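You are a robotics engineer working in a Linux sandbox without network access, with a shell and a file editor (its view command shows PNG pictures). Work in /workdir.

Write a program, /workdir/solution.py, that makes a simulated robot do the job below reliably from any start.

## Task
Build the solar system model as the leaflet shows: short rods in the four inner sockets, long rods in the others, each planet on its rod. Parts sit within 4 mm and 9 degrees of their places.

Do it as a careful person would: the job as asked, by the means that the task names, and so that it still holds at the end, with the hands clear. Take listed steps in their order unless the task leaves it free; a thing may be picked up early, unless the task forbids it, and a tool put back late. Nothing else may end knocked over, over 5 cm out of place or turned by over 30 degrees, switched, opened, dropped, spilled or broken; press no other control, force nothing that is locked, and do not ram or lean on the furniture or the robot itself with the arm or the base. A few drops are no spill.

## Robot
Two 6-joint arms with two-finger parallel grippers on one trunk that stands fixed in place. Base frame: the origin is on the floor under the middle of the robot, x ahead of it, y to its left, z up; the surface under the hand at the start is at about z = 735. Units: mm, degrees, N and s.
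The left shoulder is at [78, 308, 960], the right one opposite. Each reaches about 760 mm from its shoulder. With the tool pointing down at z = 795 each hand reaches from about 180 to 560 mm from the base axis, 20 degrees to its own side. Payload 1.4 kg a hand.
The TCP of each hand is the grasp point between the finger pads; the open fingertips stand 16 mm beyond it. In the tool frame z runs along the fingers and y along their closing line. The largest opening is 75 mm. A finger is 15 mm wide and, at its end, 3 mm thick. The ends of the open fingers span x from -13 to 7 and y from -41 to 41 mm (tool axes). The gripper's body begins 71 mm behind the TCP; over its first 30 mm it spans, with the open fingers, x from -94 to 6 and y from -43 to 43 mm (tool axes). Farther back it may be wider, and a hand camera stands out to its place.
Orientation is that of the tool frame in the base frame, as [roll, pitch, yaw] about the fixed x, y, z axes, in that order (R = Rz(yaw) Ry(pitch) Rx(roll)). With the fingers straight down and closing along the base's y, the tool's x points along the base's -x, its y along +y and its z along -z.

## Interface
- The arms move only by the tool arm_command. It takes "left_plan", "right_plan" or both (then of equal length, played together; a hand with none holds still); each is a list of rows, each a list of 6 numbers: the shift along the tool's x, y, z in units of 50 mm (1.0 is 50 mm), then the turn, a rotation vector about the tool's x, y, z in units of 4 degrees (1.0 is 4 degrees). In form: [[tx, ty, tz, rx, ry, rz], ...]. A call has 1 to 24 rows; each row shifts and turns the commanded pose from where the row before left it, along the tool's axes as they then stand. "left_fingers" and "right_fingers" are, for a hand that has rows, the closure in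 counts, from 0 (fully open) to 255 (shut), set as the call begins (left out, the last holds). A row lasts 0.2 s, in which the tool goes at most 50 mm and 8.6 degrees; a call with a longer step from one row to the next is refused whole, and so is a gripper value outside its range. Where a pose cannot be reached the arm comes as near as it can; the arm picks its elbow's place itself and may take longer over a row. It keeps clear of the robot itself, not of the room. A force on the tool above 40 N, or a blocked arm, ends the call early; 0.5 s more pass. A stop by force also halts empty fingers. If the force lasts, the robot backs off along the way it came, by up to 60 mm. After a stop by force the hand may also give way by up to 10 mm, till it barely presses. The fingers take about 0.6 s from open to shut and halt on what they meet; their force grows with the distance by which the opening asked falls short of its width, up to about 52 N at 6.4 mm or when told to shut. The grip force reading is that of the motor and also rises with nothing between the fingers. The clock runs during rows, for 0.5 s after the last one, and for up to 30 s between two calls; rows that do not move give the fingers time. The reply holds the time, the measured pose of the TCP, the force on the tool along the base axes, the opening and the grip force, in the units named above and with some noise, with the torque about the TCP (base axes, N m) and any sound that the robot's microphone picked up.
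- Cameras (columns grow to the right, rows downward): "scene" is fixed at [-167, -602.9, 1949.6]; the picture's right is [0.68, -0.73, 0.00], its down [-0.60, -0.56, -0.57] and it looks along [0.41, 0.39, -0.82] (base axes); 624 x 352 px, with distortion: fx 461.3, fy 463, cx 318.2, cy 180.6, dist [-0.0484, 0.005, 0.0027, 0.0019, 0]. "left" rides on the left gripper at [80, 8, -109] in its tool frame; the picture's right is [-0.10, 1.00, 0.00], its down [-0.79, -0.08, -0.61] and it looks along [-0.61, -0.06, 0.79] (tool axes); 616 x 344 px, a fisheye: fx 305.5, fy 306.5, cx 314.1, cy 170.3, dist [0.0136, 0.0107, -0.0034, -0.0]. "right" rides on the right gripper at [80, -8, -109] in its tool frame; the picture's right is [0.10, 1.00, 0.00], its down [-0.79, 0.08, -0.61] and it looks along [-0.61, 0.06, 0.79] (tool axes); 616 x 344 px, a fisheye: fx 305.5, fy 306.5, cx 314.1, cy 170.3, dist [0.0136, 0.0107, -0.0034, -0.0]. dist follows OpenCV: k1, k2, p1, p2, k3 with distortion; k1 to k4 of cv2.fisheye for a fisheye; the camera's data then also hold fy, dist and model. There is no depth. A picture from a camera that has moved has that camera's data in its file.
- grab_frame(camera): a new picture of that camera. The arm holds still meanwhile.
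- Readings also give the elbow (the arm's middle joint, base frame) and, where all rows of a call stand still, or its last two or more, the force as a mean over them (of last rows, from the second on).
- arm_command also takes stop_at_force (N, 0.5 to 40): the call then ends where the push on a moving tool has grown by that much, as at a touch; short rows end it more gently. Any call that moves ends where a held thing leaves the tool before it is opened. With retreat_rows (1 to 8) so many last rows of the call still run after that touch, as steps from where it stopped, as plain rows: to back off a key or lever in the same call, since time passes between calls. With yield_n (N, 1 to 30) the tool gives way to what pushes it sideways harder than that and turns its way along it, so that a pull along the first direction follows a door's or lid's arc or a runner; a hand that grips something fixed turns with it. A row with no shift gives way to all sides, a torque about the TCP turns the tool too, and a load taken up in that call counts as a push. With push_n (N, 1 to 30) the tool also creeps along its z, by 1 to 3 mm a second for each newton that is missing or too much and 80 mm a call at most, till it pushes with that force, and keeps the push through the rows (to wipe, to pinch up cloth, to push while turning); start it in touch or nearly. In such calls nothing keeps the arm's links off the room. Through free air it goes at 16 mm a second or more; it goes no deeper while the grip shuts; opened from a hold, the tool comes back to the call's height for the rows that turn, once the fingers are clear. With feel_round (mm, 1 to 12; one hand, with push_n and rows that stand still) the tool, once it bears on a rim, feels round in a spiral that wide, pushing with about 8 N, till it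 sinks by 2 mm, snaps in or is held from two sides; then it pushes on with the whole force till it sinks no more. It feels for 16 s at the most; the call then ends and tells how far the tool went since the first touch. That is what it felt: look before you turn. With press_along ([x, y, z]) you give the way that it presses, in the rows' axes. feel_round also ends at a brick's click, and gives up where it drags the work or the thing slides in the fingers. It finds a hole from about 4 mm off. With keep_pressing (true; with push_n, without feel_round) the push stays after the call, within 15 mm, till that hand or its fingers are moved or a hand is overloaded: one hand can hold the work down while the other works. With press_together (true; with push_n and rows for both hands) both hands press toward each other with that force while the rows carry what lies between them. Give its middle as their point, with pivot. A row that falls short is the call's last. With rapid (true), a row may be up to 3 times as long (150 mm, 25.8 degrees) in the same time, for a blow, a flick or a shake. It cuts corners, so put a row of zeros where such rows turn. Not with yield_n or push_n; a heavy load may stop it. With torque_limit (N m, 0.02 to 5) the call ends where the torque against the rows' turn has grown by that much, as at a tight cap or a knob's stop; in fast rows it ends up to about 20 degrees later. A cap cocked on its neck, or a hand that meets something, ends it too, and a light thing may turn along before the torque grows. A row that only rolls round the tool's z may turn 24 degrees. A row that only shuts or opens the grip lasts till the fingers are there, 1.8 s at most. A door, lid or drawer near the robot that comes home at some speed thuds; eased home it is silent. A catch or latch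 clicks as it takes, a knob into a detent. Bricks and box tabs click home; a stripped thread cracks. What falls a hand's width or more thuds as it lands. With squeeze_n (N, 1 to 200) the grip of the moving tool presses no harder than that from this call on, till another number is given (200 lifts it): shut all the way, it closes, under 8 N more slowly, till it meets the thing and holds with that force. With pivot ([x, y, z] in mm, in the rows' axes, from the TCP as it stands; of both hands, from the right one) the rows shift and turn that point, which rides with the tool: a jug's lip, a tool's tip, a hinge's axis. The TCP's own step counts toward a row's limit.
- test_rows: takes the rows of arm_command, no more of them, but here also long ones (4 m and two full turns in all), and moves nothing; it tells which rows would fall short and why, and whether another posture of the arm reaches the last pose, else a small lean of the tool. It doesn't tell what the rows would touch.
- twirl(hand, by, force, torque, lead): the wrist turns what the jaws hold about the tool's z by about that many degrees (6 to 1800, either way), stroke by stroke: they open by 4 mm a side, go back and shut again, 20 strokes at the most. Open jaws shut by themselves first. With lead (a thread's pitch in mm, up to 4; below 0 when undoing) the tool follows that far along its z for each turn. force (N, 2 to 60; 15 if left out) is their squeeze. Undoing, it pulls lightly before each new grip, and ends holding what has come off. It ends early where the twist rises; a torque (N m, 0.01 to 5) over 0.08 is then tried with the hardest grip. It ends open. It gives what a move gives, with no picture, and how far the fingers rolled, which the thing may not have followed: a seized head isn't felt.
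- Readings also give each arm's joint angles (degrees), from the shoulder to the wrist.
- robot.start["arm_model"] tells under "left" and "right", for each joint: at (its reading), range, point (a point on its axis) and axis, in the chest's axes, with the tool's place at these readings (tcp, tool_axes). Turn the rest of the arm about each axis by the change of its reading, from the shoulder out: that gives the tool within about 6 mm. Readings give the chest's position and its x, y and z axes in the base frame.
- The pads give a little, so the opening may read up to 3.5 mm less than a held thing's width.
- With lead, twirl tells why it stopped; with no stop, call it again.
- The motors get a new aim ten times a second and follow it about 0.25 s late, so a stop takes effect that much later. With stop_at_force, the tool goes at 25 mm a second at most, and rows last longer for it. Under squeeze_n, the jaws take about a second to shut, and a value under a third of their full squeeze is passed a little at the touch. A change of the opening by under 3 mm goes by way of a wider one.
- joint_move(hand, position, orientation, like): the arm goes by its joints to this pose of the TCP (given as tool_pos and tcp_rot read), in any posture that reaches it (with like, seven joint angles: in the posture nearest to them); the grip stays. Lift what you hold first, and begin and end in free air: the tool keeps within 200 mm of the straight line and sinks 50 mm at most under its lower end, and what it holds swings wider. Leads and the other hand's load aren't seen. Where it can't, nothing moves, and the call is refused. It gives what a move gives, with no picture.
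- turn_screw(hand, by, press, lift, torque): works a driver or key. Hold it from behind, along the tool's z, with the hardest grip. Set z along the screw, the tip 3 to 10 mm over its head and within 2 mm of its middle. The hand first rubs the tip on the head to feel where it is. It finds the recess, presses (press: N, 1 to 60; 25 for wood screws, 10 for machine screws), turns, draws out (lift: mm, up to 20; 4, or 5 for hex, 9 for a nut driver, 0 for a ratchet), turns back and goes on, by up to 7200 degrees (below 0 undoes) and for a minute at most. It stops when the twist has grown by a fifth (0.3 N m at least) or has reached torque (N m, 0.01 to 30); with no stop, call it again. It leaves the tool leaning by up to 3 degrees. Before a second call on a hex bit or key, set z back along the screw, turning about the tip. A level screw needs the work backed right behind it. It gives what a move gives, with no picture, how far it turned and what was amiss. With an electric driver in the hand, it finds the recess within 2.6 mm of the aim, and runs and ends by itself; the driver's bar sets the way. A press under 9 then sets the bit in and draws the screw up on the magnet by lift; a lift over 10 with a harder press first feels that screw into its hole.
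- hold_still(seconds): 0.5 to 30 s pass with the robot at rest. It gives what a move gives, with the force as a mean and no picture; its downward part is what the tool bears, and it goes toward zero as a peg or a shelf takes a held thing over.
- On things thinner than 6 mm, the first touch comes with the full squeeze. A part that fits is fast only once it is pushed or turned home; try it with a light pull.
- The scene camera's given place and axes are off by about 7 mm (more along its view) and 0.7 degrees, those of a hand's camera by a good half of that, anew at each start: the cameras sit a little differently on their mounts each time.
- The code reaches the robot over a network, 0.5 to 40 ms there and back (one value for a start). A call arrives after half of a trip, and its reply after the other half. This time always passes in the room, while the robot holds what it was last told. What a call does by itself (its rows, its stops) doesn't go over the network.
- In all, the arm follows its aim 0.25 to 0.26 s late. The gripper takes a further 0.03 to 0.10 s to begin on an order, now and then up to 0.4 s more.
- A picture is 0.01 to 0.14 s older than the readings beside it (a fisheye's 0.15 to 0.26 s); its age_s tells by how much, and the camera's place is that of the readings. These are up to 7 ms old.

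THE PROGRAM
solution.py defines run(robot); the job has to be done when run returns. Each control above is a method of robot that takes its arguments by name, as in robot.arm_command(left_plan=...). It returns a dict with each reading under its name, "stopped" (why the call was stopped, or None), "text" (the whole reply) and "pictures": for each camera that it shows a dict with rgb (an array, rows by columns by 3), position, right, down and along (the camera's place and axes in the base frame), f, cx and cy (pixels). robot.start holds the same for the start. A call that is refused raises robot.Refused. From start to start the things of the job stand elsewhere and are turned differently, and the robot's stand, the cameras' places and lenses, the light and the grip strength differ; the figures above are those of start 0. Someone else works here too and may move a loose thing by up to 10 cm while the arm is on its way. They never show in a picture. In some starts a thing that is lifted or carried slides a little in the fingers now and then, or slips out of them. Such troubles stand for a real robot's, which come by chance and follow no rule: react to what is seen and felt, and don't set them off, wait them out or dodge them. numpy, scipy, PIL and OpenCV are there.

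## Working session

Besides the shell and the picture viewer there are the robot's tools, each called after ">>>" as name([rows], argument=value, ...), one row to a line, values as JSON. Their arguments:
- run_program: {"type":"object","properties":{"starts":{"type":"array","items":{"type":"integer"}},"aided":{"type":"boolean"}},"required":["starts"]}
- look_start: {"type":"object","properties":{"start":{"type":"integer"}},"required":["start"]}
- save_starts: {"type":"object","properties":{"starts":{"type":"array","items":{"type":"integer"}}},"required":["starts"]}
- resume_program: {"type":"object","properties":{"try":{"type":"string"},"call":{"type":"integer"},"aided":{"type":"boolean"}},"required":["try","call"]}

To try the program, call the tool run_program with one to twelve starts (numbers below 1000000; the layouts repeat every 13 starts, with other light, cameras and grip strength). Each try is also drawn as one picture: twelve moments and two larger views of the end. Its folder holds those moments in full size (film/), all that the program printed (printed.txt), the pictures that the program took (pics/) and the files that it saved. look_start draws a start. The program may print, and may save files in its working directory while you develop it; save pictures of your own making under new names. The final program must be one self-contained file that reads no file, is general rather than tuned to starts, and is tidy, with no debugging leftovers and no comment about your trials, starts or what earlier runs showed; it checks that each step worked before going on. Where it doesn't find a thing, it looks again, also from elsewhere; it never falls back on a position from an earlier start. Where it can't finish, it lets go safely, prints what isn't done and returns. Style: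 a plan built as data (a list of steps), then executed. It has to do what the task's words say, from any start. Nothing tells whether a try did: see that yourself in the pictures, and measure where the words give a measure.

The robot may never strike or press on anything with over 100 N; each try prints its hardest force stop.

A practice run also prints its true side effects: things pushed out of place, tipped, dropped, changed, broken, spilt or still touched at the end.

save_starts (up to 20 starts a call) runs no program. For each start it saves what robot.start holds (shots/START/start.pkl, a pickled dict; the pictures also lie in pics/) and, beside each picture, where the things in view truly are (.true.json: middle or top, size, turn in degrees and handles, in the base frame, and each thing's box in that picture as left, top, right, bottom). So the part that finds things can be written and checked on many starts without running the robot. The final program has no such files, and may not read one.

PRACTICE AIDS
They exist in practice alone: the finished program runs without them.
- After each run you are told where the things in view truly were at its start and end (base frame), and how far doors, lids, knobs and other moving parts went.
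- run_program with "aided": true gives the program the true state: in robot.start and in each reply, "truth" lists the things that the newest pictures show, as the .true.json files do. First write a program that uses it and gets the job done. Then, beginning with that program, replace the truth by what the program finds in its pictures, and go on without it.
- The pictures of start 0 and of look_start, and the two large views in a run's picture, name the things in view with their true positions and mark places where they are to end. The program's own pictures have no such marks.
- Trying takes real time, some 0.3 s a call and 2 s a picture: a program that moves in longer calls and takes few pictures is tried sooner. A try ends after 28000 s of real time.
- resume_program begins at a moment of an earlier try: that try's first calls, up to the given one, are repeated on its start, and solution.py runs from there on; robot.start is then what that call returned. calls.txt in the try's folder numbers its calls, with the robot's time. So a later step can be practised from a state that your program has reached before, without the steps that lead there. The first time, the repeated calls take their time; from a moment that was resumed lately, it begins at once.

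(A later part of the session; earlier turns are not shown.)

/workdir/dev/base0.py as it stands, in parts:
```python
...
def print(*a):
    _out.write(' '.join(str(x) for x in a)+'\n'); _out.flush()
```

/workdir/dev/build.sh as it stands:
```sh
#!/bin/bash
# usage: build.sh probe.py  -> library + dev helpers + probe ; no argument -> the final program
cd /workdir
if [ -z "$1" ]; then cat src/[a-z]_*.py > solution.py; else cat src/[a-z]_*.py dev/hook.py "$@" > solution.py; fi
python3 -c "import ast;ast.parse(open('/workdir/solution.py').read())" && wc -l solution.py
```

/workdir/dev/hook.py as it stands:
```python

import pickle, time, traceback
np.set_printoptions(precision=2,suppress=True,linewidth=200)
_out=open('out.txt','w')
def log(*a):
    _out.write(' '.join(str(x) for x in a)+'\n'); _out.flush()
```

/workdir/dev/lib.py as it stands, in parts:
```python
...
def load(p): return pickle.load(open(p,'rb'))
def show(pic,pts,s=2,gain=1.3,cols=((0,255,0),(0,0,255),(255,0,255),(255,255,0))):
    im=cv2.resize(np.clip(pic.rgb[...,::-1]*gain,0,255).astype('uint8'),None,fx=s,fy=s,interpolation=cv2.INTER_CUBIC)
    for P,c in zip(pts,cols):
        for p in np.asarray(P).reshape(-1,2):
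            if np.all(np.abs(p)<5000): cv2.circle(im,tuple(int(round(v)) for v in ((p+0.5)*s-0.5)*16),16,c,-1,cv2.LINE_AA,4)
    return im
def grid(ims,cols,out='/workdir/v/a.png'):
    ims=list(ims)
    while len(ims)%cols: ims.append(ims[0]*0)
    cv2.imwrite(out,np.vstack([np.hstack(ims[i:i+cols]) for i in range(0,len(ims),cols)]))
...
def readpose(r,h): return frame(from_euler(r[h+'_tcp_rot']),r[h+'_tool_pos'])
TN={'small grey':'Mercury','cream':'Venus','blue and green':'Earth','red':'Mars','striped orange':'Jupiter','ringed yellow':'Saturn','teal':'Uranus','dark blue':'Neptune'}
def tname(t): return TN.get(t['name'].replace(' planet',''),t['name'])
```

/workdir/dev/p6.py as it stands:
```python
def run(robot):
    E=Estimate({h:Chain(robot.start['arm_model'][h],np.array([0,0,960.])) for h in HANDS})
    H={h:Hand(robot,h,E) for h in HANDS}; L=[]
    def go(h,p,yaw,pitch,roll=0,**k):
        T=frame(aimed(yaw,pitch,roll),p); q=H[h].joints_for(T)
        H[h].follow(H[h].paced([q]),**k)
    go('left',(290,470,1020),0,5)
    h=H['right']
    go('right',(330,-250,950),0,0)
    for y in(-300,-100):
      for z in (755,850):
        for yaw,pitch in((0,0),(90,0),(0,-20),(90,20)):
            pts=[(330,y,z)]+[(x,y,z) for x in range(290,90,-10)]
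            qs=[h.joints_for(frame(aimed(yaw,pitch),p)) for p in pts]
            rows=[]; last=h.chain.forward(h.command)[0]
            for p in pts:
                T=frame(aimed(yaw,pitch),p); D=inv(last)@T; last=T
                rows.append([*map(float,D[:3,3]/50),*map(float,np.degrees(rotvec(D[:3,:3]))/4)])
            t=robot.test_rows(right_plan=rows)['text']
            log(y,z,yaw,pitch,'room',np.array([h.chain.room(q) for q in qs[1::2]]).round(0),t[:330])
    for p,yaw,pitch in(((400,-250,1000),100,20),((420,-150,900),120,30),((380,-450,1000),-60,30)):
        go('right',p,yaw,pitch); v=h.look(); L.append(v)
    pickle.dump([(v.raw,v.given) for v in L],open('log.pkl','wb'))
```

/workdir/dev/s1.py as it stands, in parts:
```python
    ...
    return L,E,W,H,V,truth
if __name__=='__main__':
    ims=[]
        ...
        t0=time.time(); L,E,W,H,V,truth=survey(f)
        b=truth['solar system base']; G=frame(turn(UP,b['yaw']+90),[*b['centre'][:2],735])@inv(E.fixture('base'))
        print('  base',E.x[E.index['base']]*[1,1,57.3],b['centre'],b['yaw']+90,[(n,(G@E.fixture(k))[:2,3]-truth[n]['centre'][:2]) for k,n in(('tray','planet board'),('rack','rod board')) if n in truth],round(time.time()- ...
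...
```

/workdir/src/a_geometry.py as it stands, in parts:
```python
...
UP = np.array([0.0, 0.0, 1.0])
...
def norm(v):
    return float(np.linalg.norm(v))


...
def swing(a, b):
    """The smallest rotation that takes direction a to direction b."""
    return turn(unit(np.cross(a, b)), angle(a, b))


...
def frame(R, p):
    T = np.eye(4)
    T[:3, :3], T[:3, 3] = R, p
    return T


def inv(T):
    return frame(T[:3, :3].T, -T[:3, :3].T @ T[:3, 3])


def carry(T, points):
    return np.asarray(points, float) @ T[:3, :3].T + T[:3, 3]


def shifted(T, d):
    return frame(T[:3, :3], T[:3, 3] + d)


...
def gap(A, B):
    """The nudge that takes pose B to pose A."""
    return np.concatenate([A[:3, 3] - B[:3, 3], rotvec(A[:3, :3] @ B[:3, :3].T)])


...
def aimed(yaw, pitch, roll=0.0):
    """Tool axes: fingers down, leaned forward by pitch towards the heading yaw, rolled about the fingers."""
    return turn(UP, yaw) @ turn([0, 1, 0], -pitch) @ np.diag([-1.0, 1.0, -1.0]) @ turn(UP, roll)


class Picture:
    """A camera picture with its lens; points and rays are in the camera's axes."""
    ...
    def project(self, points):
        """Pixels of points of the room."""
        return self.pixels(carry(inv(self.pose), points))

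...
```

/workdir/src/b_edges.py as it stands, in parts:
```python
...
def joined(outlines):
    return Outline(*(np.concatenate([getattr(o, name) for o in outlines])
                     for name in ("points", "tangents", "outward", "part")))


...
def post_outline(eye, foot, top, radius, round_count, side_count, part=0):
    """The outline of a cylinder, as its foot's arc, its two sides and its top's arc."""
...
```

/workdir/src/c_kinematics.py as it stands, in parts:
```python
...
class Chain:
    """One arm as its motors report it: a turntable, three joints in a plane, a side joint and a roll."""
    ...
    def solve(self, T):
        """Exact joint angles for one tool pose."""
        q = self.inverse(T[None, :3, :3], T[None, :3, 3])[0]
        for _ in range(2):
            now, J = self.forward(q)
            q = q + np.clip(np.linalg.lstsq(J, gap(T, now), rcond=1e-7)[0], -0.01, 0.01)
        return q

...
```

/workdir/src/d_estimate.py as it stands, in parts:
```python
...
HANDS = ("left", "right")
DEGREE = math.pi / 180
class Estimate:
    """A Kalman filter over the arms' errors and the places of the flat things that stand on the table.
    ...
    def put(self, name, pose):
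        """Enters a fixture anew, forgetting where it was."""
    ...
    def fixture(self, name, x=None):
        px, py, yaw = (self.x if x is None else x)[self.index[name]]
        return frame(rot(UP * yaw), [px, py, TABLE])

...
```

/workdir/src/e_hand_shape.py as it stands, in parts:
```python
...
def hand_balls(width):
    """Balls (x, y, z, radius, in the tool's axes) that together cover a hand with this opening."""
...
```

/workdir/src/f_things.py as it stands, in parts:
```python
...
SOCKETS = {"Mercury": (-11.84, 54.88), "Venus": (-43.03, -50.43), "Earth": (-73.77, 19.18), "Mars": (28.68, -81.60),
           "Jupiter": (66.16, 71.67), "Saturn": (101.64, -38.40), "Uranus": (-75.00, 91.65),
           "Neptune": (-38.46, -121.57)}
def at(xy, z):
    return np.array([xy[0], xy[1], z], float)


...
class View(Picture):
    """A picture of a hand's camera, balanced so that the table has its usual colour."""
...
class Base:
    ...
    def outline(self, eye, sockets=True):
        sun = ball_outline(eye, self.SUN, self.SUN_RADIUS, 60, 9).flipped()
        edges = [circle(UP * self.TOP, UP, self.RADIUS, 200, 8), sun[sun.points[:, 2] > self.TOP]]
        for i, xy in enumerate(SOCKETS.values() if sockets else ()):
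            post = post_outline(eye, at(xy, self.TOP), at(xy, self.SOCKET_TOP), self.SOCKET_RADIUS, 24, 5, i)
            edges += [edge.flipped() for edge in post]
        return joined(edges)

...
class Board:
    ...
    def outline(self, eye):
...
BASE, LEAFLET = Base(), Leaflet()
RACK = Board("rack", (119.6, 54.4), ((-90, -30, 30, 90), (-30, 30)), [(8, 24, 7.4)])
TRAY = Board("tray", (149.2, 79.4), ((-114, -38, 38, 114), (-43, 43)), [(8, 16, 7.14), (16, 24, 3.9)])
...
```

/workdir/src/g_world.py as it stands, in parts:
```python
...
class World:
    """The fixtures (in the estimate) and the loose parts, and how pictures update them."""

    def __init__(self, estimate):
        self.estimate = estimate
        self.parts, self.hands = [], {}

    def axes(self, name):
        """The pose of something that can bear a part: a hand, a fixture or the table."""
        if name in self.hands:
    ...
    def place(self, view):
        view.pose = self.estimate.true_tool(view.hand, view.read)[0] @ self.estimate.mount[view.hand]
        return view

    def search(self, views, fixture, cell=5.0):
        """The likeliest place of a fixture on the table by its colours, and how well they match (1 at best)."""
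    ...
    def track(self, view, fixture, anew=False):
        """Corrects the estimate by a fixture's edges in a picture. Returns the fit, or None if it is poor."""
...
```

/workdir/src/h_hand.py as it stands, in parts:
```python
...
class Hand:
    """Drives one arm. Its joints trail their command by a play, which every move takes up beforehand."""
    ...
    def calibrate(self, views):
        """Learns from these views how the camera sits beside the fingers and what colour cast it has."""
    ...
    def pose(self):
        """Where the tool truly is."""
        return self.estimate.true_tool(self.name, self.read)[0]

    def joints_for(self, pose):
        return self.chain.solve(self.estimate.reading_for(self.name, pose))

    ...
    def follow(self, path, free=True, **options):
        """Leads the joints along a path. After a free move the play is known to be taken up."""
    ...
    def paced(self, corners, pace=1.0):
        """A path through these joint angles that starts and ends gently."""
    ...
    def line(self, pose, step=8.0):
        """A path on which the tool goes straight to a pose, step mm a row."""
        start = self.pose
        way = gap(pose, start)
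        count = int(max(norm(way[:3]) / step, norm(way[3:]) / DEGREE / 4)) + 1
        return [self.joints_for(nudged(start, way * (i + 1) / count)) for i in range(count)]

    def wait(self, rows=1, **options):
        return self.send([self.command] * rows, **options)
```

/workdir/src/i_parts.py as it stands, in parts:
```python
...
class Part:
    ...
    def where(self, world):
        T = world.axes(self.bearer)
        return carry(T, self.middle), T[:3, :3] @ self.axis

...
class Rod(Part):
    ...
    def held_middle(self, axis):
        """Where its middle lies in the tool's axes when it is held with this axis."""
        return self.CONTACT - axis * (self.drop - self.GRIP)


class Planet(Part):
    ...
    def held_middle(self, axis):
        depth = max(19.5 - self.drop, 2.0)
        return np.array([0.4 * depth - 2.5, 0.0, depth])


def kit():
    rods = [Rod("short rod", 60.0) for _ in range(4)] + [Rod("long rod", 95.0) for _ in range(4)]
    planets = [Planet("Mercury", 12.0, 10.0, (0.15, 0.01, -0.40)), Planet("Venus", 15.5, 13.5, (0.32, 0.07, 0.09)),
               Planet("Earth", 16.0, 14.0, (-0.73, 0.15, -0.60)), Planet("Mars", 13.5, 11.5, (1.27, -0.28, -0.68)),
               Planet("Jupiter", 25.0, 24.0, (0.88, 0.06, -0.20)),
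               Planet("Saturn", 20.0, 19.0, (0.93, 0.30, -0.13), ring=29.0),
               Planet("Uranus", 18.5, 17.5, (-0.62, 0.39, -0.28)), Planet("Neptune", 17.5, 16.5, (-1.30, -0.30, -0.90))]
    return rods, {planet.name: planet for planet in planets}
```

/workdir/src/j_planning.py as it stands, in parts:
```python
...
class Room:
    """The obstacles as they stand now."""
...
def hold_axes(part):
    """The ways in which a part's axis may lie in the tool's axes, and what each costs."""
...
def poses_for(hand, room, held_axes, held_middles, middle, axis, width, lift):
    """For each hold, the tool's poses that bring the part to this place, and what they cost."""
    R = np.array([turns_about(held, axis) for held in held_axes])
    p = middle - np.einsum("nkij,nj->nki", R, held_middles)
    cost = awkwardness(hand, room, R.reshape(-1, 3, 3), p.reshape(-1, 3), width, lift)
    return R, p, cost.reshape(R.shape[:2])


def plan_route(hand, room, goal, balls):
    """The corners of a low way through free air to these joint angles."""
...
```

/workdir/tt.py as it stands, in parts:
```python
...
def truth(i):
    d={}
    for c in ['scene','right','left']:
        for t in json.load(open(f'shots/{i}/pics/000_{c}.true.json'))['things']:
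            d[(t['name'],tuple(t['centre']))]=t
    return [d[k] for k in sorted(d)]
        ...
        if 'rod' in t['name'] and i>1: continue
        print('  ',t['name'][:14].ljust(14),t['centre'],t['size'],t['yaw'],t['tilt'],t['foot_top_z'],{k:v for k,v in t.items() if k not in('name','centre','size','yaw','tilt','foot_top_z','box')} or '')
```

```bash
cd /workdir; cat > dev/common.py <<'E'

class Dev:
    def __init__(s,robot):
        s.robot=robot
        s.E=E=Estimate({h:Chain(robot.start['arm_model'][h],np.array([0,0,960.])) for h in HANDS})
        s.H={h:Hand(robot,h,E) for h in HANDS}; s.W=World(E); s.W.hands=s.H; s.pics=[]; s.truth={}; s.rods,s.planets=kit(); s.W.parts=s.rods+list(s.planets.values())
    def raw(s,h,p,yaw,pitch,roll=0,**k):
        h=s.H[h]; h.follow(h.paced([h.joints_for(frame(aimed(yaw,pitch,roll),p))]),**k)
    def look(s,h,tag='',track=()):
        r=s.robot.grab_frame(camera=h.name); v=View(r['pictures'][h.name],h); h.read,h.q=v.read,h.chain.solve(v.read)
        s.last=r.get('truth') or []
        for t in s.last:
            if 'rod' not in t['name'] or 'board' in t['name']: s.truth[TN.get(t['name'].replace(' planet',''),t['name'])]=t
        fits=[s.W.track(v,f) for f in track]; s.W.place(v)
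        s.pics.append(dict(tag=tag,hand=h.name,data=r['pictures'][h.name],width=h.width,pose=v.pose,mount=s.E.mount[h.name],balance=h.balance,truth=s.last,tool=h.pose,other=s.H['left' if h.name=='right' else 'right'].pose,
            fixtures={f.name:T for f,T in s.W.fixtures()},parts=[(p.name,p.bearer,*p.where(s.W)) for p in s.W.parts if p.bearer]))
        if track: log('   look',len(s.pics)-1,tag,[f and (f.hits,round(f.share,2)) for f in fits])
        return v
    def near(s,p,kind):
        c=[t for t in s.last if kind in t['name'] and 'board' not in t['name']]
        if not c: return None
        P=carry(s.G,p); t=min(c,key=lambda t:norm(t['centre']-P)); return t['name'],'off',(t['centre']-P).round(1),'tilt',t['tilt'],t['foot_top_z']
    def survey(s):
        E,W,H=s.E,s.W,s.H; V={'left':[],'right':[]}
        s.raw('left',(290,470,1020),0,5)
        for p,y,pi,f in (((330,-350,960),80,0,75),((400,-330,970),0,10,0),((420,-170,1000),15,25,0),((330,-70,980),25,5,0)):
            s.raw('right',p,y,pi,fingers=f); V['right'].append(s.look(H['right'],'survey'))
        s.raw('right',(290,-470,1020),0,5)
        for p,y,pi,f in (((350,90,980),-20,5,75),((340,260,990),0,5,0),((420,130,1010),-10,25,0)):
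            s.raw('left',p,y,pi,fingers=f); V['left'].append(s.look(H['left'],'survey'))
        rods=np.mean([t['centre'] for t in {tuple(t['centre']):t for e in s.pics for t in e['truth'] if t['name'] in('short rod','long rod')}.values()],0)
        for h in ('right','left'):
            H[h].calibrate(V[h]); sc=[W.search([v],BASE) for v in V[h]]; order=np.argsort([-x[0] for x in sc])
            if h=='right': E.put('base',sc[order[0]][1])
            for i in order: W.track(V[h][i],BASE,anew=h=='right' and i==order[0])
        al=V['right']+V['left']
        for fx in (TRAY,RACK,LEAFLET):
            sc,T=W.search(al,fx); E.put(fx.name,T); E.P[E.index[fx.name],E.index[fx.name]]=np.array([10,10,.06])**2
            for v in al: W.track(v,fx)
        A=np.array([E.fixture('base')[:3,3],E.fixture('rack')[:3,3]]); B=np.array([[*s.truth['solar system base']['centre'][:2],735],[*rods[:2],735]])
        R=swing(A[1]-A[0],B[1]-B[0]); s.G=frame(R,B.mean(0)-R@A.mean(0))
        for rod,xy in zip(s.rods,RACK.places): rod.bearer='rack'; rod.middle=at(xy,8+rod.drop); rod.axis=UP
        for n,p in s.planets.items():
            if n in s.truth: t=s.truth[n]; p.put(W,'table',carry(inv(s.G),t['centre'])+UP*(p.drop-p.radius)/2,UP)
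        s.views=[W.place(v) for v in al]
    def go(s,h,pose,fingers=None,pace=1.0):
        balls=np.vstack([hand_balls(max(h.width,fingers or 0))]+[p.balls() for p in s.W.parts if p.bearer==h.name])
        c=plan_route(h,Room(s.W),h.joints_for(pose),balls); ok=h.follow(h.paced(c,pace),fingers=fingers)
        log('   go',h.name,pose[:3,3].round(0),'err',gap(h.pose,pose)*[1,1,1,57,57,57],h.reply['stopped'],h.reply['time'])
    def plan(s,part,goal,hands=HANDS,lean=None):
        axes,c0=hold_axes(part)
        if lean is not None: axes=np.array([[-math.sin(lean*DEGREE),0,-math.cos(lean*DEGREE)]]); c0=np.zeros(1)
        mids=np.array([part.held_middle(a) for a in axes]); room=Room(s.W,[part]); best=(np.inf,)
        for h in hands:
            R1,p1,c1=poses_for(s.H[h],room,axes,mids,*part.where(s.W),min(75,part.width+16),28 if part.width==8 else 12)
            R2,p2,c2=poses_for(s.H[h],room,axes,mids,goal,UP,part.width+10,35)
            c=c0+c1.min(1)+c2.min(1); i=np.argmin(c)
            if c[i]<best[0]: best=(c[i],s.H[h],mids[i],R1[i,c1[i].argmin()],R2[i,c2[i].argmin()])
        return best
    def save(s): pickle.dump(dict(pics=s.pics,G=s.G),open('log.pkl','wb'))
TN={'small grey':'Mercury','cream':'Venus','blue and green':'Earth','red':'Mars','striped orange':'Jupiter','ringed yellow':'Saturn','teal':'Uranus','dark blue':'Neptune'}
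def state(h,T=None):
    r=h.reply; return f"{'' if T is None else gap(h.pose,T)*[1,1,1,57,57,57]} F{h.force} w{h.width} g{r[h.name+'_finger_force']} {r['stopped'] or ''} {[l for l in r['text'].splitlines() if 'sound' in l or 'hear' in l]}"
E
cat > dev/p7.py <<'E'
def run(robot):
  D=Dev(robot)
  try:
    D.survey(); W,E=D.W,D.E
    for k,name,lean,off in ((0,'Earth',0,0),(1,'Venus',30,1.5),(4,'Uranus',15,0),(5,'Jupiter',45,2.5)):
        rod=D.rods[k]; goal=lambda:carry(E.fixture('base'),at(SOCKETS[name],17.3+rod.drop))
        c,h,mid,R1,R2=D.plan(rod,goal(),['left'],lean); log('==',name,lean,off,c)
        T=lambda:frame(R1,rod.where(W)[0]-R1@mid)
        D.go(h,shifted(T(),-45*R1[:,2]),fingers=24); D.look(h,'standoff',[RACK,BASE]); log(state(h,shifted(T(),-45*R1[:,2])))
        h.follow(h.line(T())); log('at',state(h,T())); D.look(h,'at',[RACK]); log('at',state(h,T()))
        h.follow(h.line(T())); log('at',state(h,T()))
        h.wait(3,fingers=0); log('shut',state(h,T())); D.look(h,'shut'); log(D.near(rod.where(W)[0],'rod'))
        rod.put(W,h.name,*rod.where(W)); log('hold',rod.middle,rod.axis)
        h.follow(h.line(shifted(h.pose,UP*28),5)); log('lift',state(h)); D.look(h,'lifted',[RACK]); log(D.near(rod.where(W)[0],'rod'))
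        R2=swing(R2@rod.axis,UP)@R2
        P=lambda z:frame(R2,goal()-R2@rod.middle+[off,0,z])
        D.go(h,P(35)); D.look(h,'hover',[BASE]); log(state(h,P(35)),D.near(rod.where(W)[0],'rod'))
        h.follow(h.line(P(20))); D.look(h,'hover2',[BASE]); log(state(h,P(20)),D.near(rod.where(W)[0],'rod'))
        for z in (20,17,14,11,8,5,2,-1,-4,-7):
            ok=h.follow([h.joints_for(P(z))],free=z>16); log(z,state(h,P(0)))
            if not ok: break
        D.look(h,'in'); log(D.near(goal(),'rod'))
        if k in(0,4):
            for z in (0,3,6):
                h.follow([h.joints_for(P(z))],free=False); log('pull',z,state(h,P(0)))
            D.look(h,'pulled'); log(D.near(goal(),'rod'))
            h.follow([h.joints_for(P(-4))],free=False); log('push',state(h,P(0)))
        h.wait(2,fingers=18); log('open',state(h,P(0)))
        rod.put(W,'base',goal(),UP)
        h.follow(h.line(shifted(h.pose,-45*R2[:,2]))); D.look(h,'after',[BASE]); log(D.near(goal(),'rod'))
  except Exception: log(traceback.format_exc())
  D.save()
E
dev/build.sh dev/common.py dev/p7.py
```

```text
1297 solution.py
```

>>> run_program(starts=[8], aided=true)

```text
start 8: the program ran to its end; ended at 126 s after 134 calls; force stops 0; side effects: none; picture: runs/010_start8/film.png
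truly, at the start (base frame, mm): solar system base middle [406.0, 79.0, 766.0], turned -93.0 degrees; short rod middle [316.0, 342.0, 773.0], turned -89.0 degrees; small grey planet middle [309.0, -222.0, 754.0], turned 30.0 degrees; short rod middle [317.0, 282.0, 773.0], turned -89.0 degrees; cream planet middle [564.0, -257.0, 750.0], turned 72.0 degrees; short rod middle [376.0, 343.0, 773.0], turned -89.0 degrees; blue and green planet middle [258.0, -270.0, 758.0], turned 107.0 degrees; short rod middle [377.0, 283.0, 773.0], turned -89.0 degrees; red planet middle [232.0, -333.0, 748.0], turned -59.0 degrees; long rod middle [436.0, 344.0, 790.0], turned -89.0 degrees; striped orange planet middle [541.0, -152.0, 768.0], turned -178.0 degrees; long rod middle [437.0, 285.0, 790.0], turned -89.0 degrees; ringed yellow planet middle [542.0, -334.0, 754.0], turned -6.0 degrees; long rod middle [496.0, 346.0, 790.0], turned -89.0 degrees; teal planet middle [250.0, -120.0, 753.0], turned 129.0 degrees; long rod middle [497.0, 286.0, 790.0], turned -89.0 degrees
truly, at the end (base frame, mm): solar system base middle [406.0, 80.0, 766.0], turned -93.0 degrees; short rod middle [372.0, 22.0, 783.0], turned -179.0 degrees; small grey planet middle [309.0, -222.0, 754.0], turned 30.0 degrees; short rod middle [350.0, 80.0, 767.0], turned -142.0 degrees; cream planet middle [564.0, -257.0, 750.0], turned 72.0 degrees; short rod middle [376.0, 343.0, 773.0], turned -89.0 degrees; blue and green planet middle [258.0, -270.0, 758.0], turned 107.0 degrees; short rod middle [377.0, 283.0, 773.0], turned -89.0 degrees; red planet middle [232.0, -333.0, 748.0], turned -59.0 degrees; long rod middle [483.0, 146.0, 800.0], turned -129.0 degrees; striped orange planet middle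 [541.0, -152.0, 768.0], turned -178.0 degrees; long rod middle [332.0, 171.0, 800.0], turned -109.0 degrees; ringed yellow planet middle [542.0, -334.0, 754.0], turned -6.0 degrees; long rod middle [496.0, 346.0, 790.0], turned -89.0 degrees; teal planet middle [250.0, -120.0, 753.0], turned 129.0 degrees; long rod middle [497.0, 286.0, 790.0], turned -89.0 degrees
```

```bash
cd /workdir; cat runs/010_start8/out.txt
```

```text
== Earth 0 0 0.22782573058110522
   go left [309. 285. 836.] err [ 1.27  0.81  1.75 -0.16 -0.6  -0.18] None 28.7
   look 7 standoff [(167, 0.94), (369, 0.9)]
[-2.55  2.29  3.38 -0.27 -0.59 -0.33] F[ 1.8 -1.  -0.2] w23.9 g0.0  []
at [-1.62 -0.2  -2.16 -0.36  0.37  0.04] F[-0.2  0.4  2.3] w23.9 g0.0  []
   look 8 at [(121, 0.98)]
at [-4.77  2.42 -2.14 -0.24  0.44  0.22] F[-0.2  0.4  2.3] w23.9 g0.0  []
at [-1.17  0.8   0.42  0.09  0.46  0.12] F[-2.2  0.8  0.3] w23.9 g0.0  []
shut [-0.93  0.52  0.96  0.29  0.47 -0.08] F[-1.7  1.   1.3] w6.7 g57.0  []
('short rod', 'off', array([-2. ,  0.4,  0. ]), 'tilt', 0, [743.0, 803.0])
hold [-2.61 -0.8  18.37] [ 0.01  0.   -1.  ]
lift  F[ 0.2  0.6 -1.7] w6.7 g56.4  []
   look 10 lifted [(119, 0.95)]
('short rod', 'off', array([-2.4,  1.4,  2.3]), 'tilt', 0, [772.0, 832.0])
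   go left [327. 104. 836.] err [-0.56 -1.14 -1.33 -0.01  0.01 -0.01] None 37.2
   look 11 hover [(288, 0.95)]
[-0.52 -1.82 -0.7   0.16 -0.37  0.37] F[-2.6  1.9  0.7] w6.7 g56.5  [] ('short rod', 'off', array([-2.5,  0.3,  0.4]), 'tilt', 1, [786.0, 847.0])
   look 12 hover2 [(265, 0.96)]
[-0.98 -2.83  0.49  0.05 -0.32 -0.46] F[ 0.3 -0.9  1.5] w6.7 g56.9  [] ('short rod', 'off', array([-2.1,  2.1, -0.8]), 'tilt', 1, [772.0, 832.0])
20 [-0.38  1.3  19.94  0.23  0.15 -0.29] F[-0.3 -0.2  0.9] w6.7 g56.4  []
17 [ 0.04 -0.26 17.48 -0.25 -0.01  0.21] F[0.  1.1 3. ] w6.7 g57.2  []
14 [-0.51 -0.66 17.33 -0.01 -0.18 -0.1 ] F[-1.5  1.   4. ] w6.7 g57.1  []
11 [ 0.25  0.14 17.1  -0.17 -0.06  0.11] F[-1.6 -0.7  5.5] w6.7 g56.6  []
8 [ 0.16 -0.07 17.02 -0.08 -0.12  0.01] F[ 1.1 -0.5  7. ] w6.7 g57.0  []
5 [ 0.07 -0.57 17.02 -0.08 -0.12 -0.09] F[ 2.4 -0.9  9.6] w6.7 g57.1  []
2 [ 0.56  0.53 16.63 -0.   -0.18  0.  ] F[ 0.3 -1.  11. ] w6.7 g56.8  []
-1 [-0.33 -0.76 16.5  -0.16 -0.06 -0.09] F[ 0.3  0.4 12.3] w6.7 g57.0  []
-4 [ 0.75  0.43 16.32 -0.08 -0.12  0.1 ] F[ 0.8 -2.  14.5] w6.7 g56.8  []
-7 [-0.13 -0.46 16.23 -0.   -0.18  0.  ] F[ 1.5 -0.8 15.7] w6.7 g56.7  []
('short rod', 'off', array([-2. ,  3.3, 16.7]), 'tilt', 0, [769.0, 829.0])
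pull 0 [-0.73 -1.15 16.5  -0.17 -0.07  0.01] F[-0.3 -0.3 11. ] w6.7 g56.9  []
pull 3 [ 0.84  0.73 16.92 -0.14 -0.2   0.1 ] F[ 2.1 -3.2  9.8] w6.7 g57.2  []
pull 6 [ 0.45  0.24 17.02 -0.14 -0.2   0.  ] F[ 1.  -0.6  9.8] w6.7 g57.2  []
('short rod', 'off', array([-2. ,  3.3, 16.7]), 'tilt', 0, [769.0, 829.0])
push [ 0.44  0.24 16.41 -0.14 -0.2   0.1 ] F[-1.   0.3 14.3] w6.7 g57.1  []
open [-0.3   0.01 -4.16  0.22  0.3   0.01] F[ 1.8 -1.1  0.9] w17.7 g0.1  []
   look 15 after [(299, 0.96)]
('short rod', 'off', array([ 16. , -18.7, -15.3]), 'tilt', 110, [752.0, 781.0])
== Venus 30 1.5 0.5542320504920186
   go left [294. 324. 829.] err [-0.61  0.61  0.31  0.11  0.2   0.27] None 56.0
   look 16 standoff [(216, 0.95), (61, 0.92)]
[-0.02  2.39  6.11  0.06  0.05 -0.02] F[-0.2 -1.2  0.9] w24.6 g0.1  []
at [-2.16 -0.71 -0.33 -0.27  0.12 -0.17] F[-0.2 -1.5  2.1] w24.6 g0.0  []
   look 17 at [(208, 0.93)]
at [-2.26 -0.26 -1.87 -0.25  0.1  -0.02] F[-0.2 -1.5  2.1] w24.6 g0.0  []
at [-0.17  0.62  0.95  0.17  0.04 -0.09] F[-1.5  1.4 -1.9] w24.6 g0.0  []
shut [ 0.6   0.71  1.61  0.11 -0.23  0.07] F[-0.1  0.1  0.9] w6.7 g57.1  []
('short rod', 'off', array([-2.4,  0.4,  0. ]), 'tilt', 0, [743.0, 803.0])
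hold [ 5.77  0.52 16.66] [-0.5  -0.   -0.86]
lift  F[ 0.2  0.  -1.4] w6.7 g56.5  []
   look 19 lifted [(199, 0.96)]
('short rod', 'off', array([-2.3, -0.4,  3.1]), 'tilt', 1, [773.0, 833.0])
   go left [358.  34. 835.] err [ 0.46 -0.03 -1.51  0.08  0.32  0.09] None 66.5
   look 20 hover [(293, 0.94)]
[ 2.11 -1.63 -0.36  0.13 -0.02  0.01] F[0.  0.  1.7] w6.7 g57.1  [] ('short rod', 'off', array([-1.6, -0.2,  1.1]), 'tilt', 0, [788.0, 848.0])
   look 21 hover2 [(305, 0.94)]
[-0.26  0.03 -1.88  0.3   0.04 -0.17] F[-0.1  0.   2.4] w6.7 g57.1  [] ('short rod', 'off', array([-1.3,  0.1,  0.6]), 'tilt', 0, [771.0, 831.0])
20 [-1.21  1.09 18.56 -0.08  0.24  0.08] F[ 2.8 -4.2 -1.7] w6.7 g57.2  []
17 [ 1.15 -1.38 18.87 -0.14 -0.76 -0.22] F[-1.6  0.6  1.7] w6.7 g56.9  []
14 [ 1.63 -0.   16.74 -0.26 -0.33  0.08] F[-2.7  1.5  4.2] w6.7 g57.1  []
11 [ 0.76 -1.1  16.36 -0.19 -0.38 -0.07] F[0.1 1.7 6.7] w6.7 g56.9  []
8 [ 1.93 -0.2  16.15 -0.24 -0.46  0.13] F[-2.3  0.8 10. ] w6.7 g57.3  []
5 [ 0.57 -1.49 16.06 -0.25 -0.46 -0.07] F[-1.7  2.  12.4] w6.7 g56.8  []
2 [ 1.92 -0.09 15.84 -0.43 -0.58  0.18] F[-3.2  1.8 12.5] w6.7 g56.6  []
-1 [ 2.71 -3.48 15.48 -0.88 -1.09 -0.07] F[-2.8  3.5 12.1] w6.7 g57.1  []
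-4 [ 4.36 -2.58 15.55 -1.06 -1.21  0.17] F[-4.   2.7 15. ] w6.7 g56.9  []
-7 [ 3.97 -5.16 15.33 -1.34 -1.61 -0.03] F[-4.4  4.7 16.7] w6.7 g57.0  []
('short rod', 'off', array([ 6. , -4.8, 16.7]), 'tilt', 3, [769.0, 829.0])
open [ 0.64 -1.87 -7.33 -0.14 -0.16 -0.22] F[0.1 0.4 1.8] w17.7 g0.1  []
   look 23 after [(312, 0.95)]
('short rod', 'off', array([ 8. , -6.9,  0.7]), 'tilt', 0, [753.0, 813.0])
== Uranus 15 0 0.0010386137077557013
   go left [419. 288. 869.] err [ 0.35 -0.16 -0.06 -0.07  0.24  0.23] None 81.1
   look 24 standoff [(108, 0.97), (278, 0.91)]
[ 0.57  1.39  2.21 -0.25  0.15  0.12] F[1.6 0.6 3.1] w24.6 g0.2  []
at [-0.4   0.26 -0.38  0.22 -0.15  0.3 ] F[0.  0.9 1.3] w24.6 g0.2  []
   look 25 at [(106, 0.98)]
at [-1.2   1.03 -0.44  0.35 -0.18  0.43] F[0.  0.9 1.3] w24.6 g0.2  []
at [-0.92 -1.36 -1.16 -0.3   0.48 -0.11] F[-4.1 -0.3  0.9] w24.6 g0.0  []
shut [-0.82 -1.16 -1.15 -0.2   0.4  -0.18] F[-1.7  0.6  0.2] w6.7 g57.1  []
('long rod', 'off', array([-1.6,  0.1,  0.5]), 'tilt', 0, [743.0, 838.0])
hold [ 4.72  1.1  33.38] [-0.25 -0.   -0.97]
lift  F[ 0.5 -0.2 -2.1] w6.7 g57.4  []
   look 27 lifted [(103, 0.95)]
('long rod', 'off', array([-2.2,  0.2,  1.8]), 'tilt', 0, [770.0, 865.0])
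   go left [324. 175. 868.] err [ 2.08  1.99  1.66  0.03 -0.6   0.12] None 88.8
   look 28 hover [(347, 0.92)]
[ 4.05  2.57  1.51  0.12 -0.64  0.2 ] F[ 3.6 -1.2 -0.5] w6.7 g56.8  [] ('long rod', 'off', array([-4.3, -1.9,  1.6]), 'tilt', 0, [790.0, 885.0])
   look 29 hover2 [(299, 0.88)]
[-3.79 -1.11 -1.37  0.15  0.53 -0.35] F[-0.4  1.4  1.6] w6.7 g56.5  [] ('long rod', 'off', array([-2.7, -1.3,  1.6]), 'tilt', 1, [772.0, 867.0])
20 [-0.76  0.15 18.95  0.12  0.14 -0.39] F[-3.3  0.8  0.4] w6.7 g56.3  []
17 [ 1.17 -0.04 17.33 -0.03 -0.04  0.29] F[-1.6  1.   1.5] w6.7 g57.3  []
14 [ 0.16 -0.35 14.59  0.14 -0.17 -0.36] F[ 1.8 -0.9  1.8] w6.7 g57.1  []
11 [ 0.32  1.45 10.61  0.08 -0.37  0.14] F[-0.1  0.4  2.7] w6.7 g56.9  []
8 [ 0.28 -0.07  8.22  0.13 -0.18 -0.06] F[-2.8  2.8 -0.1] w6.7 g57.0  []
5 [ 1.06  1.32  4.44  0.13 -0.18  0.23] F[ 1.  -0.7  2.2] w6.7 g57.9  []
2 [ 0.31  0.32  1.46  0.11 -0.28  0.04] F[-0.2  0.2  1.2] w6.7 g57.3  []
-1 [ 0.4   1.21 -0.33  0.11 -0.27  0.14] F[ 0.2 -0.4  3.7] w6.7 g56.8  []
-4 [ 0.21  0.71 -0.53  0.08 -0.37  0.14] F[-0.3  0.   6.6] w6.7 g57.1  []
-7 [ 0.23  0.7  -0.63  0.11 -0.27 -0.16] F[-1.2  1.1  7.9] w6.7 g57.4  []
('long rod', 'off', array([-1.9, -0.3,  0.2]), 'tilt', 0, [753.0, 848.0])
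pull 0 [ 0.13  0.31  0.17  0.08 -0.37 -0.16] F[-0.9  1.2  1. ] w6.7 g57.0  []
pull 3 [ 0.59  0.82  2.15  0.13 -0.18  0.14] F[-0.2  0.6 -2.1] w6.7 g57.1  []
pull 6 [ 0.07  0.24  6.93  0.06 -0.47  0.04] F[-0.9  0.5 -2.1] w6.7 g56.7  []
('long rod', 'off', array([-1.9, -0.3,  7.2]), 'tilt', 0, [760.0, 855.0])
push [ 0.7   1.11 -0.43  0.08 -0.37  0.14] F[-3.3  0.1  7.8] w6.7 g56.9  []
open [-0.33  1.19 -4.1   0.33  0.17  0.16] F[ 1.  -0.5  2. ] w17.7 g0.1  []
   look 32 after [(315, 0.92)]
('long rod', 'off', array([-1.8, -0.3,  0.2]), 'tilt', 0, [753.0, 848.0])
== Jupiter 45 2.5 0.016402107658122438
   go left [395. 341. 855.] err [ 0.12  0.68 -0.17  0.22  0.29 -0.15] None 106.7
   look 33 standoff [(80, 0.94), (133, 0.9)]
[ 1.09  0.23  3.64 -0.11 -0.14 -0.32] F[-0.5 -0.6  1.2] w23.7 g0.1  []
at [-0.79 -0.64 -1.4   0.06  0.03  0.09] F[-2.8 -1.   0.7] w23.7 g0.0  []
   look 34 at [(95, 0.95)]
at [-1.17 -0.3  -2.74  0.1   0.03  0.13] F[-2.8 -1.   0.7] w23.7 g0.0  []
at [ 1.73 -0.5   1.68 -0.13 -0.25 -0.06] F[ 1.6 -0.2 -2.2] w23.7 g0.0  []
shut [ 2.22 -0.21  2.64 -0.24 -0.38 -0.1 ] F[-0.1 -0.7  0.1] w6.7 g57.1  []
('long rod', 'off', array([-2.9,  0.2,  0.5]), 'tilt', 0, [743.0, 838.0])
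hold [23.05  0.49 26.41] [-0.71 -0.   -0.7 ]
lift  F[ 0.2 -0.6 -1.7] w6.7 g56.6  []
   look 36 lifted [(61, 0.95)]
('long rod', 'off', array([-2.6,  0.2,  2.9]), 'tilt', 0, [771.0, 866.0])
   go left [469. 155. 870.] err [-1.46  1.62 -1.77 -0.14 -0.02  0.37] None 114.9
   look 37 hover [(160, 0.86)]
[ 1.16  3.31 -1.51  0.06 -0.08  0.67] F[-3.   2.   0.1] w6.7 g56.7  [] ('long rod', 'off', array([-3.6,  0.3,  2.7]), 'tilt', 0, [788.0, 883.0])
   look 38 hover2 [(180, 0.88)]
[ 1.6  -0.61  1.74  0.07 -0.28 -0.21] F[-0.2  1.   1.1] w6.7 g57.0  [] ('long rod', 'off', array([-3.2,  0.3,  1.4]), 'tilt', 0, [776.0, 871.0])
20 [-0.55 -0.47 19.82 -0.09  0.06 -0.05] F[-0.4  0.5  1.4] w6.7 g57.4  []
17 [-1.04  1.03 16.59  0.22  0.26 -0.04] F[-1.   0.2  2. ] w6.7 g57.1  []
14 [ 1.15 -0.48 16.07 -0.01 -0.29 -0.04] F[-0.4  0.2  2.9] w6.7 g57.0  []
11 [ 2.94 -0.19 15.86 -0.21 -0.74  0.06] F[-0.9  0.2  2.9] w6.7 g57.2  []
8 [ 3.94 -1.2  15.75 -0.36 -1.1  -0.04] F[-1.9 -1.   3.6] w6.7 g57.3  []
5 [ 5.67 -2.22 10.31 -0.42 -1.4  -0.06] F[ 1.5 -0.8  1.7] w6.7 g57.3  []
2 [ 6.06 -1.22  7.36 -0.39 -1.52  0.11] F[0.3 0.  2.6] w6.7 g56.7  []
-1 [ 5.6  -2.13  5.09 -0.5  -1.59 -0.06] F[ 1.7 -0.8  2.5] w6.7 g56.8  []
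-4 [ 6.1  -0.84  2.24 -0.54 -1.68  0.14] F[ 1.2 -0.5  1.6] w6.7 g57.2  []
-7 [ 5.73 -2.43 -0.12 -0.38 -1.64 -0.12] F[-0.9  0.7  2.4] w6.7 g57.4  []
('long rod', 'off', array([ 7.1, -2.3,  1.2]), 'tilt', 2, [753.0, 848.0])
open [ 2.96 -1.72 -2.26 -0.24 -1.17 -0.09] F[-0.5  0.4  1.2] w17.7 g0.0  []
   look 40 after [(207, 0.92)]
('long rod', 'off', array([ 8.1, -3.3,  0.2]), 'tilt', 0, [753.0, 848.0])
```

View /workdir/runs/010_start8/film.png

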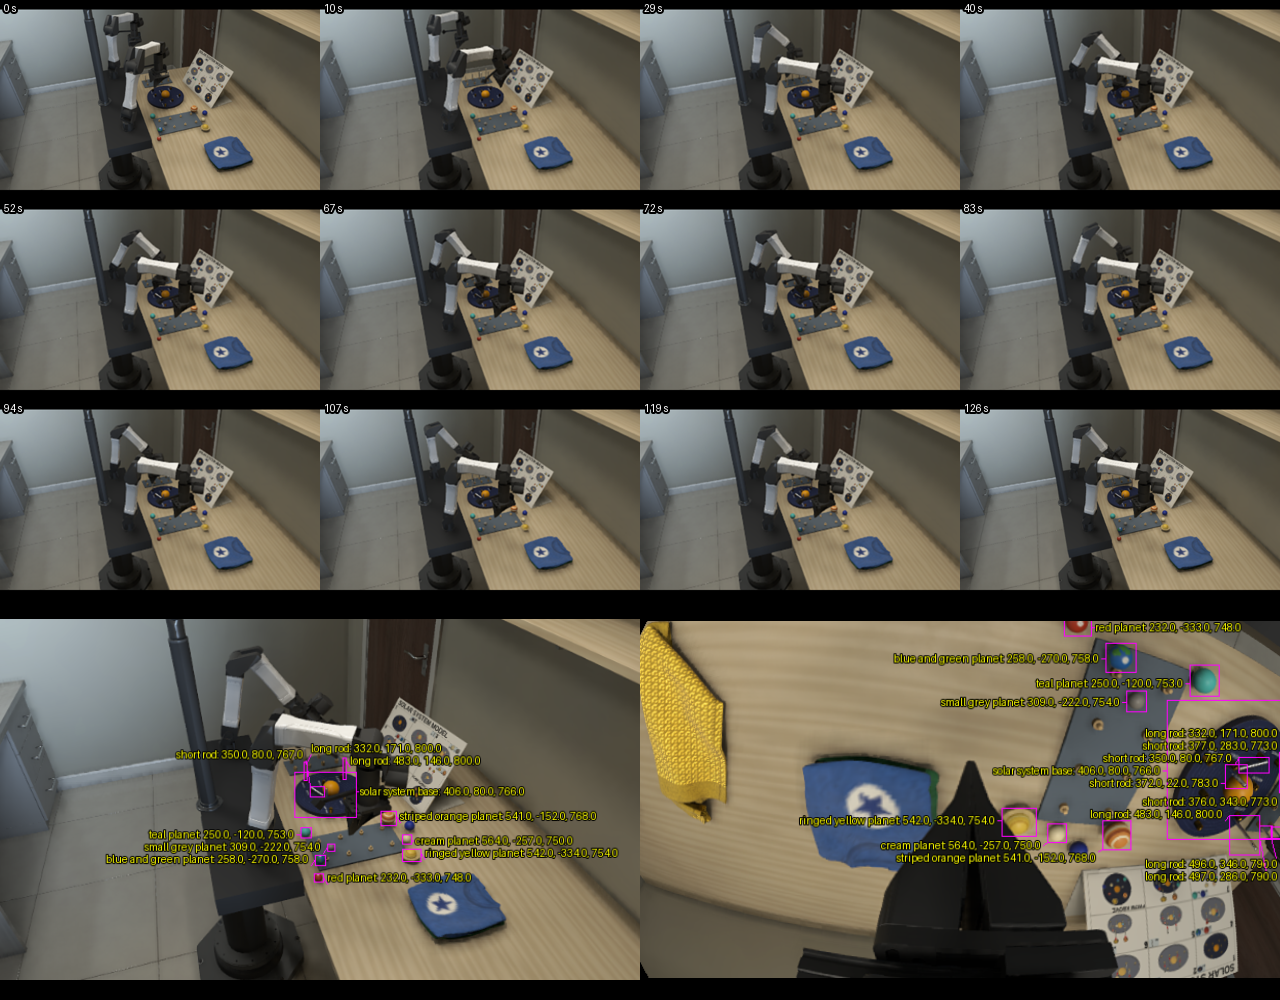

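```bash
cd /workdir; cat > dev/v1.py <<'E'
from lib import *
class H0: pass
def view(e):
    v=Picture(e['data']); v.raw=v.rgb; v.rgb=(v.raw*e['balance']).astype(np.float32); v.pose=e['pose']; return v
def crop(v,pts,c,half=60,s=4,gain=1.5):
    im=show(v,pts,s,gain); x,y=(np.array(c)*s).astype(int); h=half*s
    im=np.pad(im,((h,h),(h,h),(0,0))); x=np.clip(x,0,im.shape[1]-2*h); y=np.clip(y,0,im.shape[0]-2*h); return im[y:y+2*h,x:x+2*h].copy()
if __name__=='__main__':
    L=load(f'/workdir/runs/{sys.argv[1]}/log.pkl'); ims=[]
    for i in map(int,sys.argv[2:]):
        e=L['pics'][i]; v=view(e); T=e['fixtures']['base']; eye=v.pose[:3,3]
        pts=[v.project(carry(T,BASE.outline(carry(inv(T),eye)).points)),[]]
        for n,b,m,a in e['parts']:
            if b==e['hand'] and 'rod' in n:
                l=30 if 'short' in n else 47.5; pts[1]=v.project(joined(post_outline(eye,m-a*l,m+a*l,4,20,10)).points)
        im=crop(v,pts,v.project(carry(e['tool'],[0,0,30])),50); cv2.putText(im,f"{i} {e['tag']}",(4,14),0,.5,(0,255,255)); ims.append(im)
        print(i,e['tag'],[(t['name'],t['centre'],t['yaw'],t['tilt']) for t in e['truth'] if 'base' in t['name'] or ('rod' in t['name'] and t['centre'][1]<250)],T[:2,3],np.degrees(np.arctan2(T[1,0],T[0,0])))
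    grid(ims,4)
E
cd dev; python3 v1.py 010_start8 10 11 12 13 20 21 22 23 28 29 30 32 37 38 39 40
```

```text
10 lifted [('solar system base', [406.0, 79.0, 766.0], -93.0, 0)] [402.4   82.14] -0.07263419117416955
11 hover [('solar system base', [406.0, 79.0, 766.0], -93.0, 0), ('short rod', [331.0, 97.0, 817.0], -129.0, 1)] [402.43  82.17] -0.1291751639555402
12 hover2 [('solar system base', [406.0, 79.0, 766.0], -93.0, 0), ('short rod', [331.0, 98.0, 802.0], -129.0, 1)] [402.49  82.34] -0.15994920167637444
13 in [('solar system base', [406.0, 79.0, 766.0], -93.0, 0), ('short rod', [332.0, 102.0, 799.0], -129.0, 0)] [402.49  82.34] -0.15994920167637444
20 hover [('solar system base', [406.0, 79.0, 766.0], -93.0, 0), ('short rod', [366.0, 27.0, 818.0], -179.0, 0), ('short rod', [350.0, 80.0, 767.0], -142.0, 110)] [402.66  82.4 ] -0.2232958475388324
21 hover2 [('solar system base', [406.0, 79.0, 766.0], -93.0, 0), ('short rod', [364.0, 29.0, 801.0], -179.0, 0), ('short rod', [350.0, 80.0, 767.0], -142.0, 110)] [402.68  82.4 ] -0.22641543277779194
22 in [('solar system base', [406.0, 79.0, 766.0], -93.0, 0), ('short rod', [370.0, 24.0, 799.0], -179.0, 3), ('short rod', [350.0, 80.0, 767.0], -142.0, 110)] [402.68  82.4 ] -0.22641543277779194
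23 after [('solar system base', [406.0, 80.0, 766.0], -93.0, 0), ('short rod', [372.0, 22.0, 783.0], -179.0, 0), ('short rod', [350.0, 80.0, 767.0], -142.0, 110)] [402.64  82.42] -0.2356507568927908
28 hover [('solar system base', [406.0, 80.0, 766.0], -93.0, 0), ('short rod', [372.0, 22.0, 783.0], -179.0, 0), ('short rod', [350.0, 80.0, 767.0], -142.0, 110), ('long rod', [334.0, 172.0, 838.0], -109.0, 0)] [402.55  82.38] -0.22861944209692484
29 hover2 [('solar system base', [406.0, 80.0, 766.0], -93.0, 0), ('short rod', [372.0, 22.0, 783.0], -179.0, 0), ('short rod', [350.0, 80.0, 767.0], -142.0, 110), ('long rod', [327.0, 169.0, 820.0], -109.0, 1)] [402.59  82.39] -0.23106306478502547
30 in [('solar system base', [406.0, 80.0, 766.0], -93.0, 0), ('short rod', [372.0, 22.0, 783.0], -179.0, 0), ('short rod', [350.0, 80.0, 767.0], -142.0, 110), ('long rod', [332.0, 171.0, 800.0], -109.0, 0)] [402.59  82.39] -0.23106306478502547
32 after [('solar system base', [406.0, 80.0, 766.0], -93.0, 0), ('short rod', [372.0, 22.0, 783.0], -179.0, 0), ('short rod', [350.0, 80.0, 767.0], -142.0, 110), ('long rod', [332.0, 171.0, 800.0], -109.0, 0)] [402.58  82.38] -0.22853157320044662
37 hover [('solar system base', [406.0, 80.0, 766.0], -93.0, 0), ('short rod', [372.0, 22.0, 783.0], -179.0, 0), ('short rod', [350.0, 80.0, 767.0], -142.0, 110), ('long rod', [475.0, 153.0, 836.0], -128.0, 0), ('long rod', [332.0, 171.0, 800.0], -109.0, 0)] [402.7   82.26] -0.2615780917650648
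38 hover2 [('solar system base', [406.0, 80.0, 766.0], -93.0, 0), ('short rod', [372.0, 22.0, 783.0], -179.0, 0), ('short rod', [350.0, 80.0, 767.0], -142.0, 110), ('long rod', [476.0, 149.0, 823.0], -129.0, 0), ('long rod', [332.0, 171.0, 800.0], -109.0, 0)] [402.7   82.25] -0.26915823970124503
39 in [('solar system base', [406.0, 80.0, 766.0], -93.0, 0), ('short rod', [372.0, 22.0, 783.0], -179.0, 0), ('short rod', [350.0, 80.0, 767.0], -142.0, 110), ('long rod', [482.0, 147.0, 801.0], -129.0, 2), ('long rod', [332.0, 171.0, 800.0], -109.0, 0)] [402.7   82.25] -0.26915823970124503
40 after [('solar system base', [406.0, 80.0, 766.0], -93.0, 0), ('short rod', [372.0, 22.0, 783.0], -179.0, 0), ('short rod', [350.0, 80.0, 767.0], -142.0, 110), ('long rod', [483.0, 146.0, 800.0], -129.0, 0), ('long rod', [332.0, 171.0, 800.0], -109.0, 0)] [402.68  82.28] -0.2512622608719987
```

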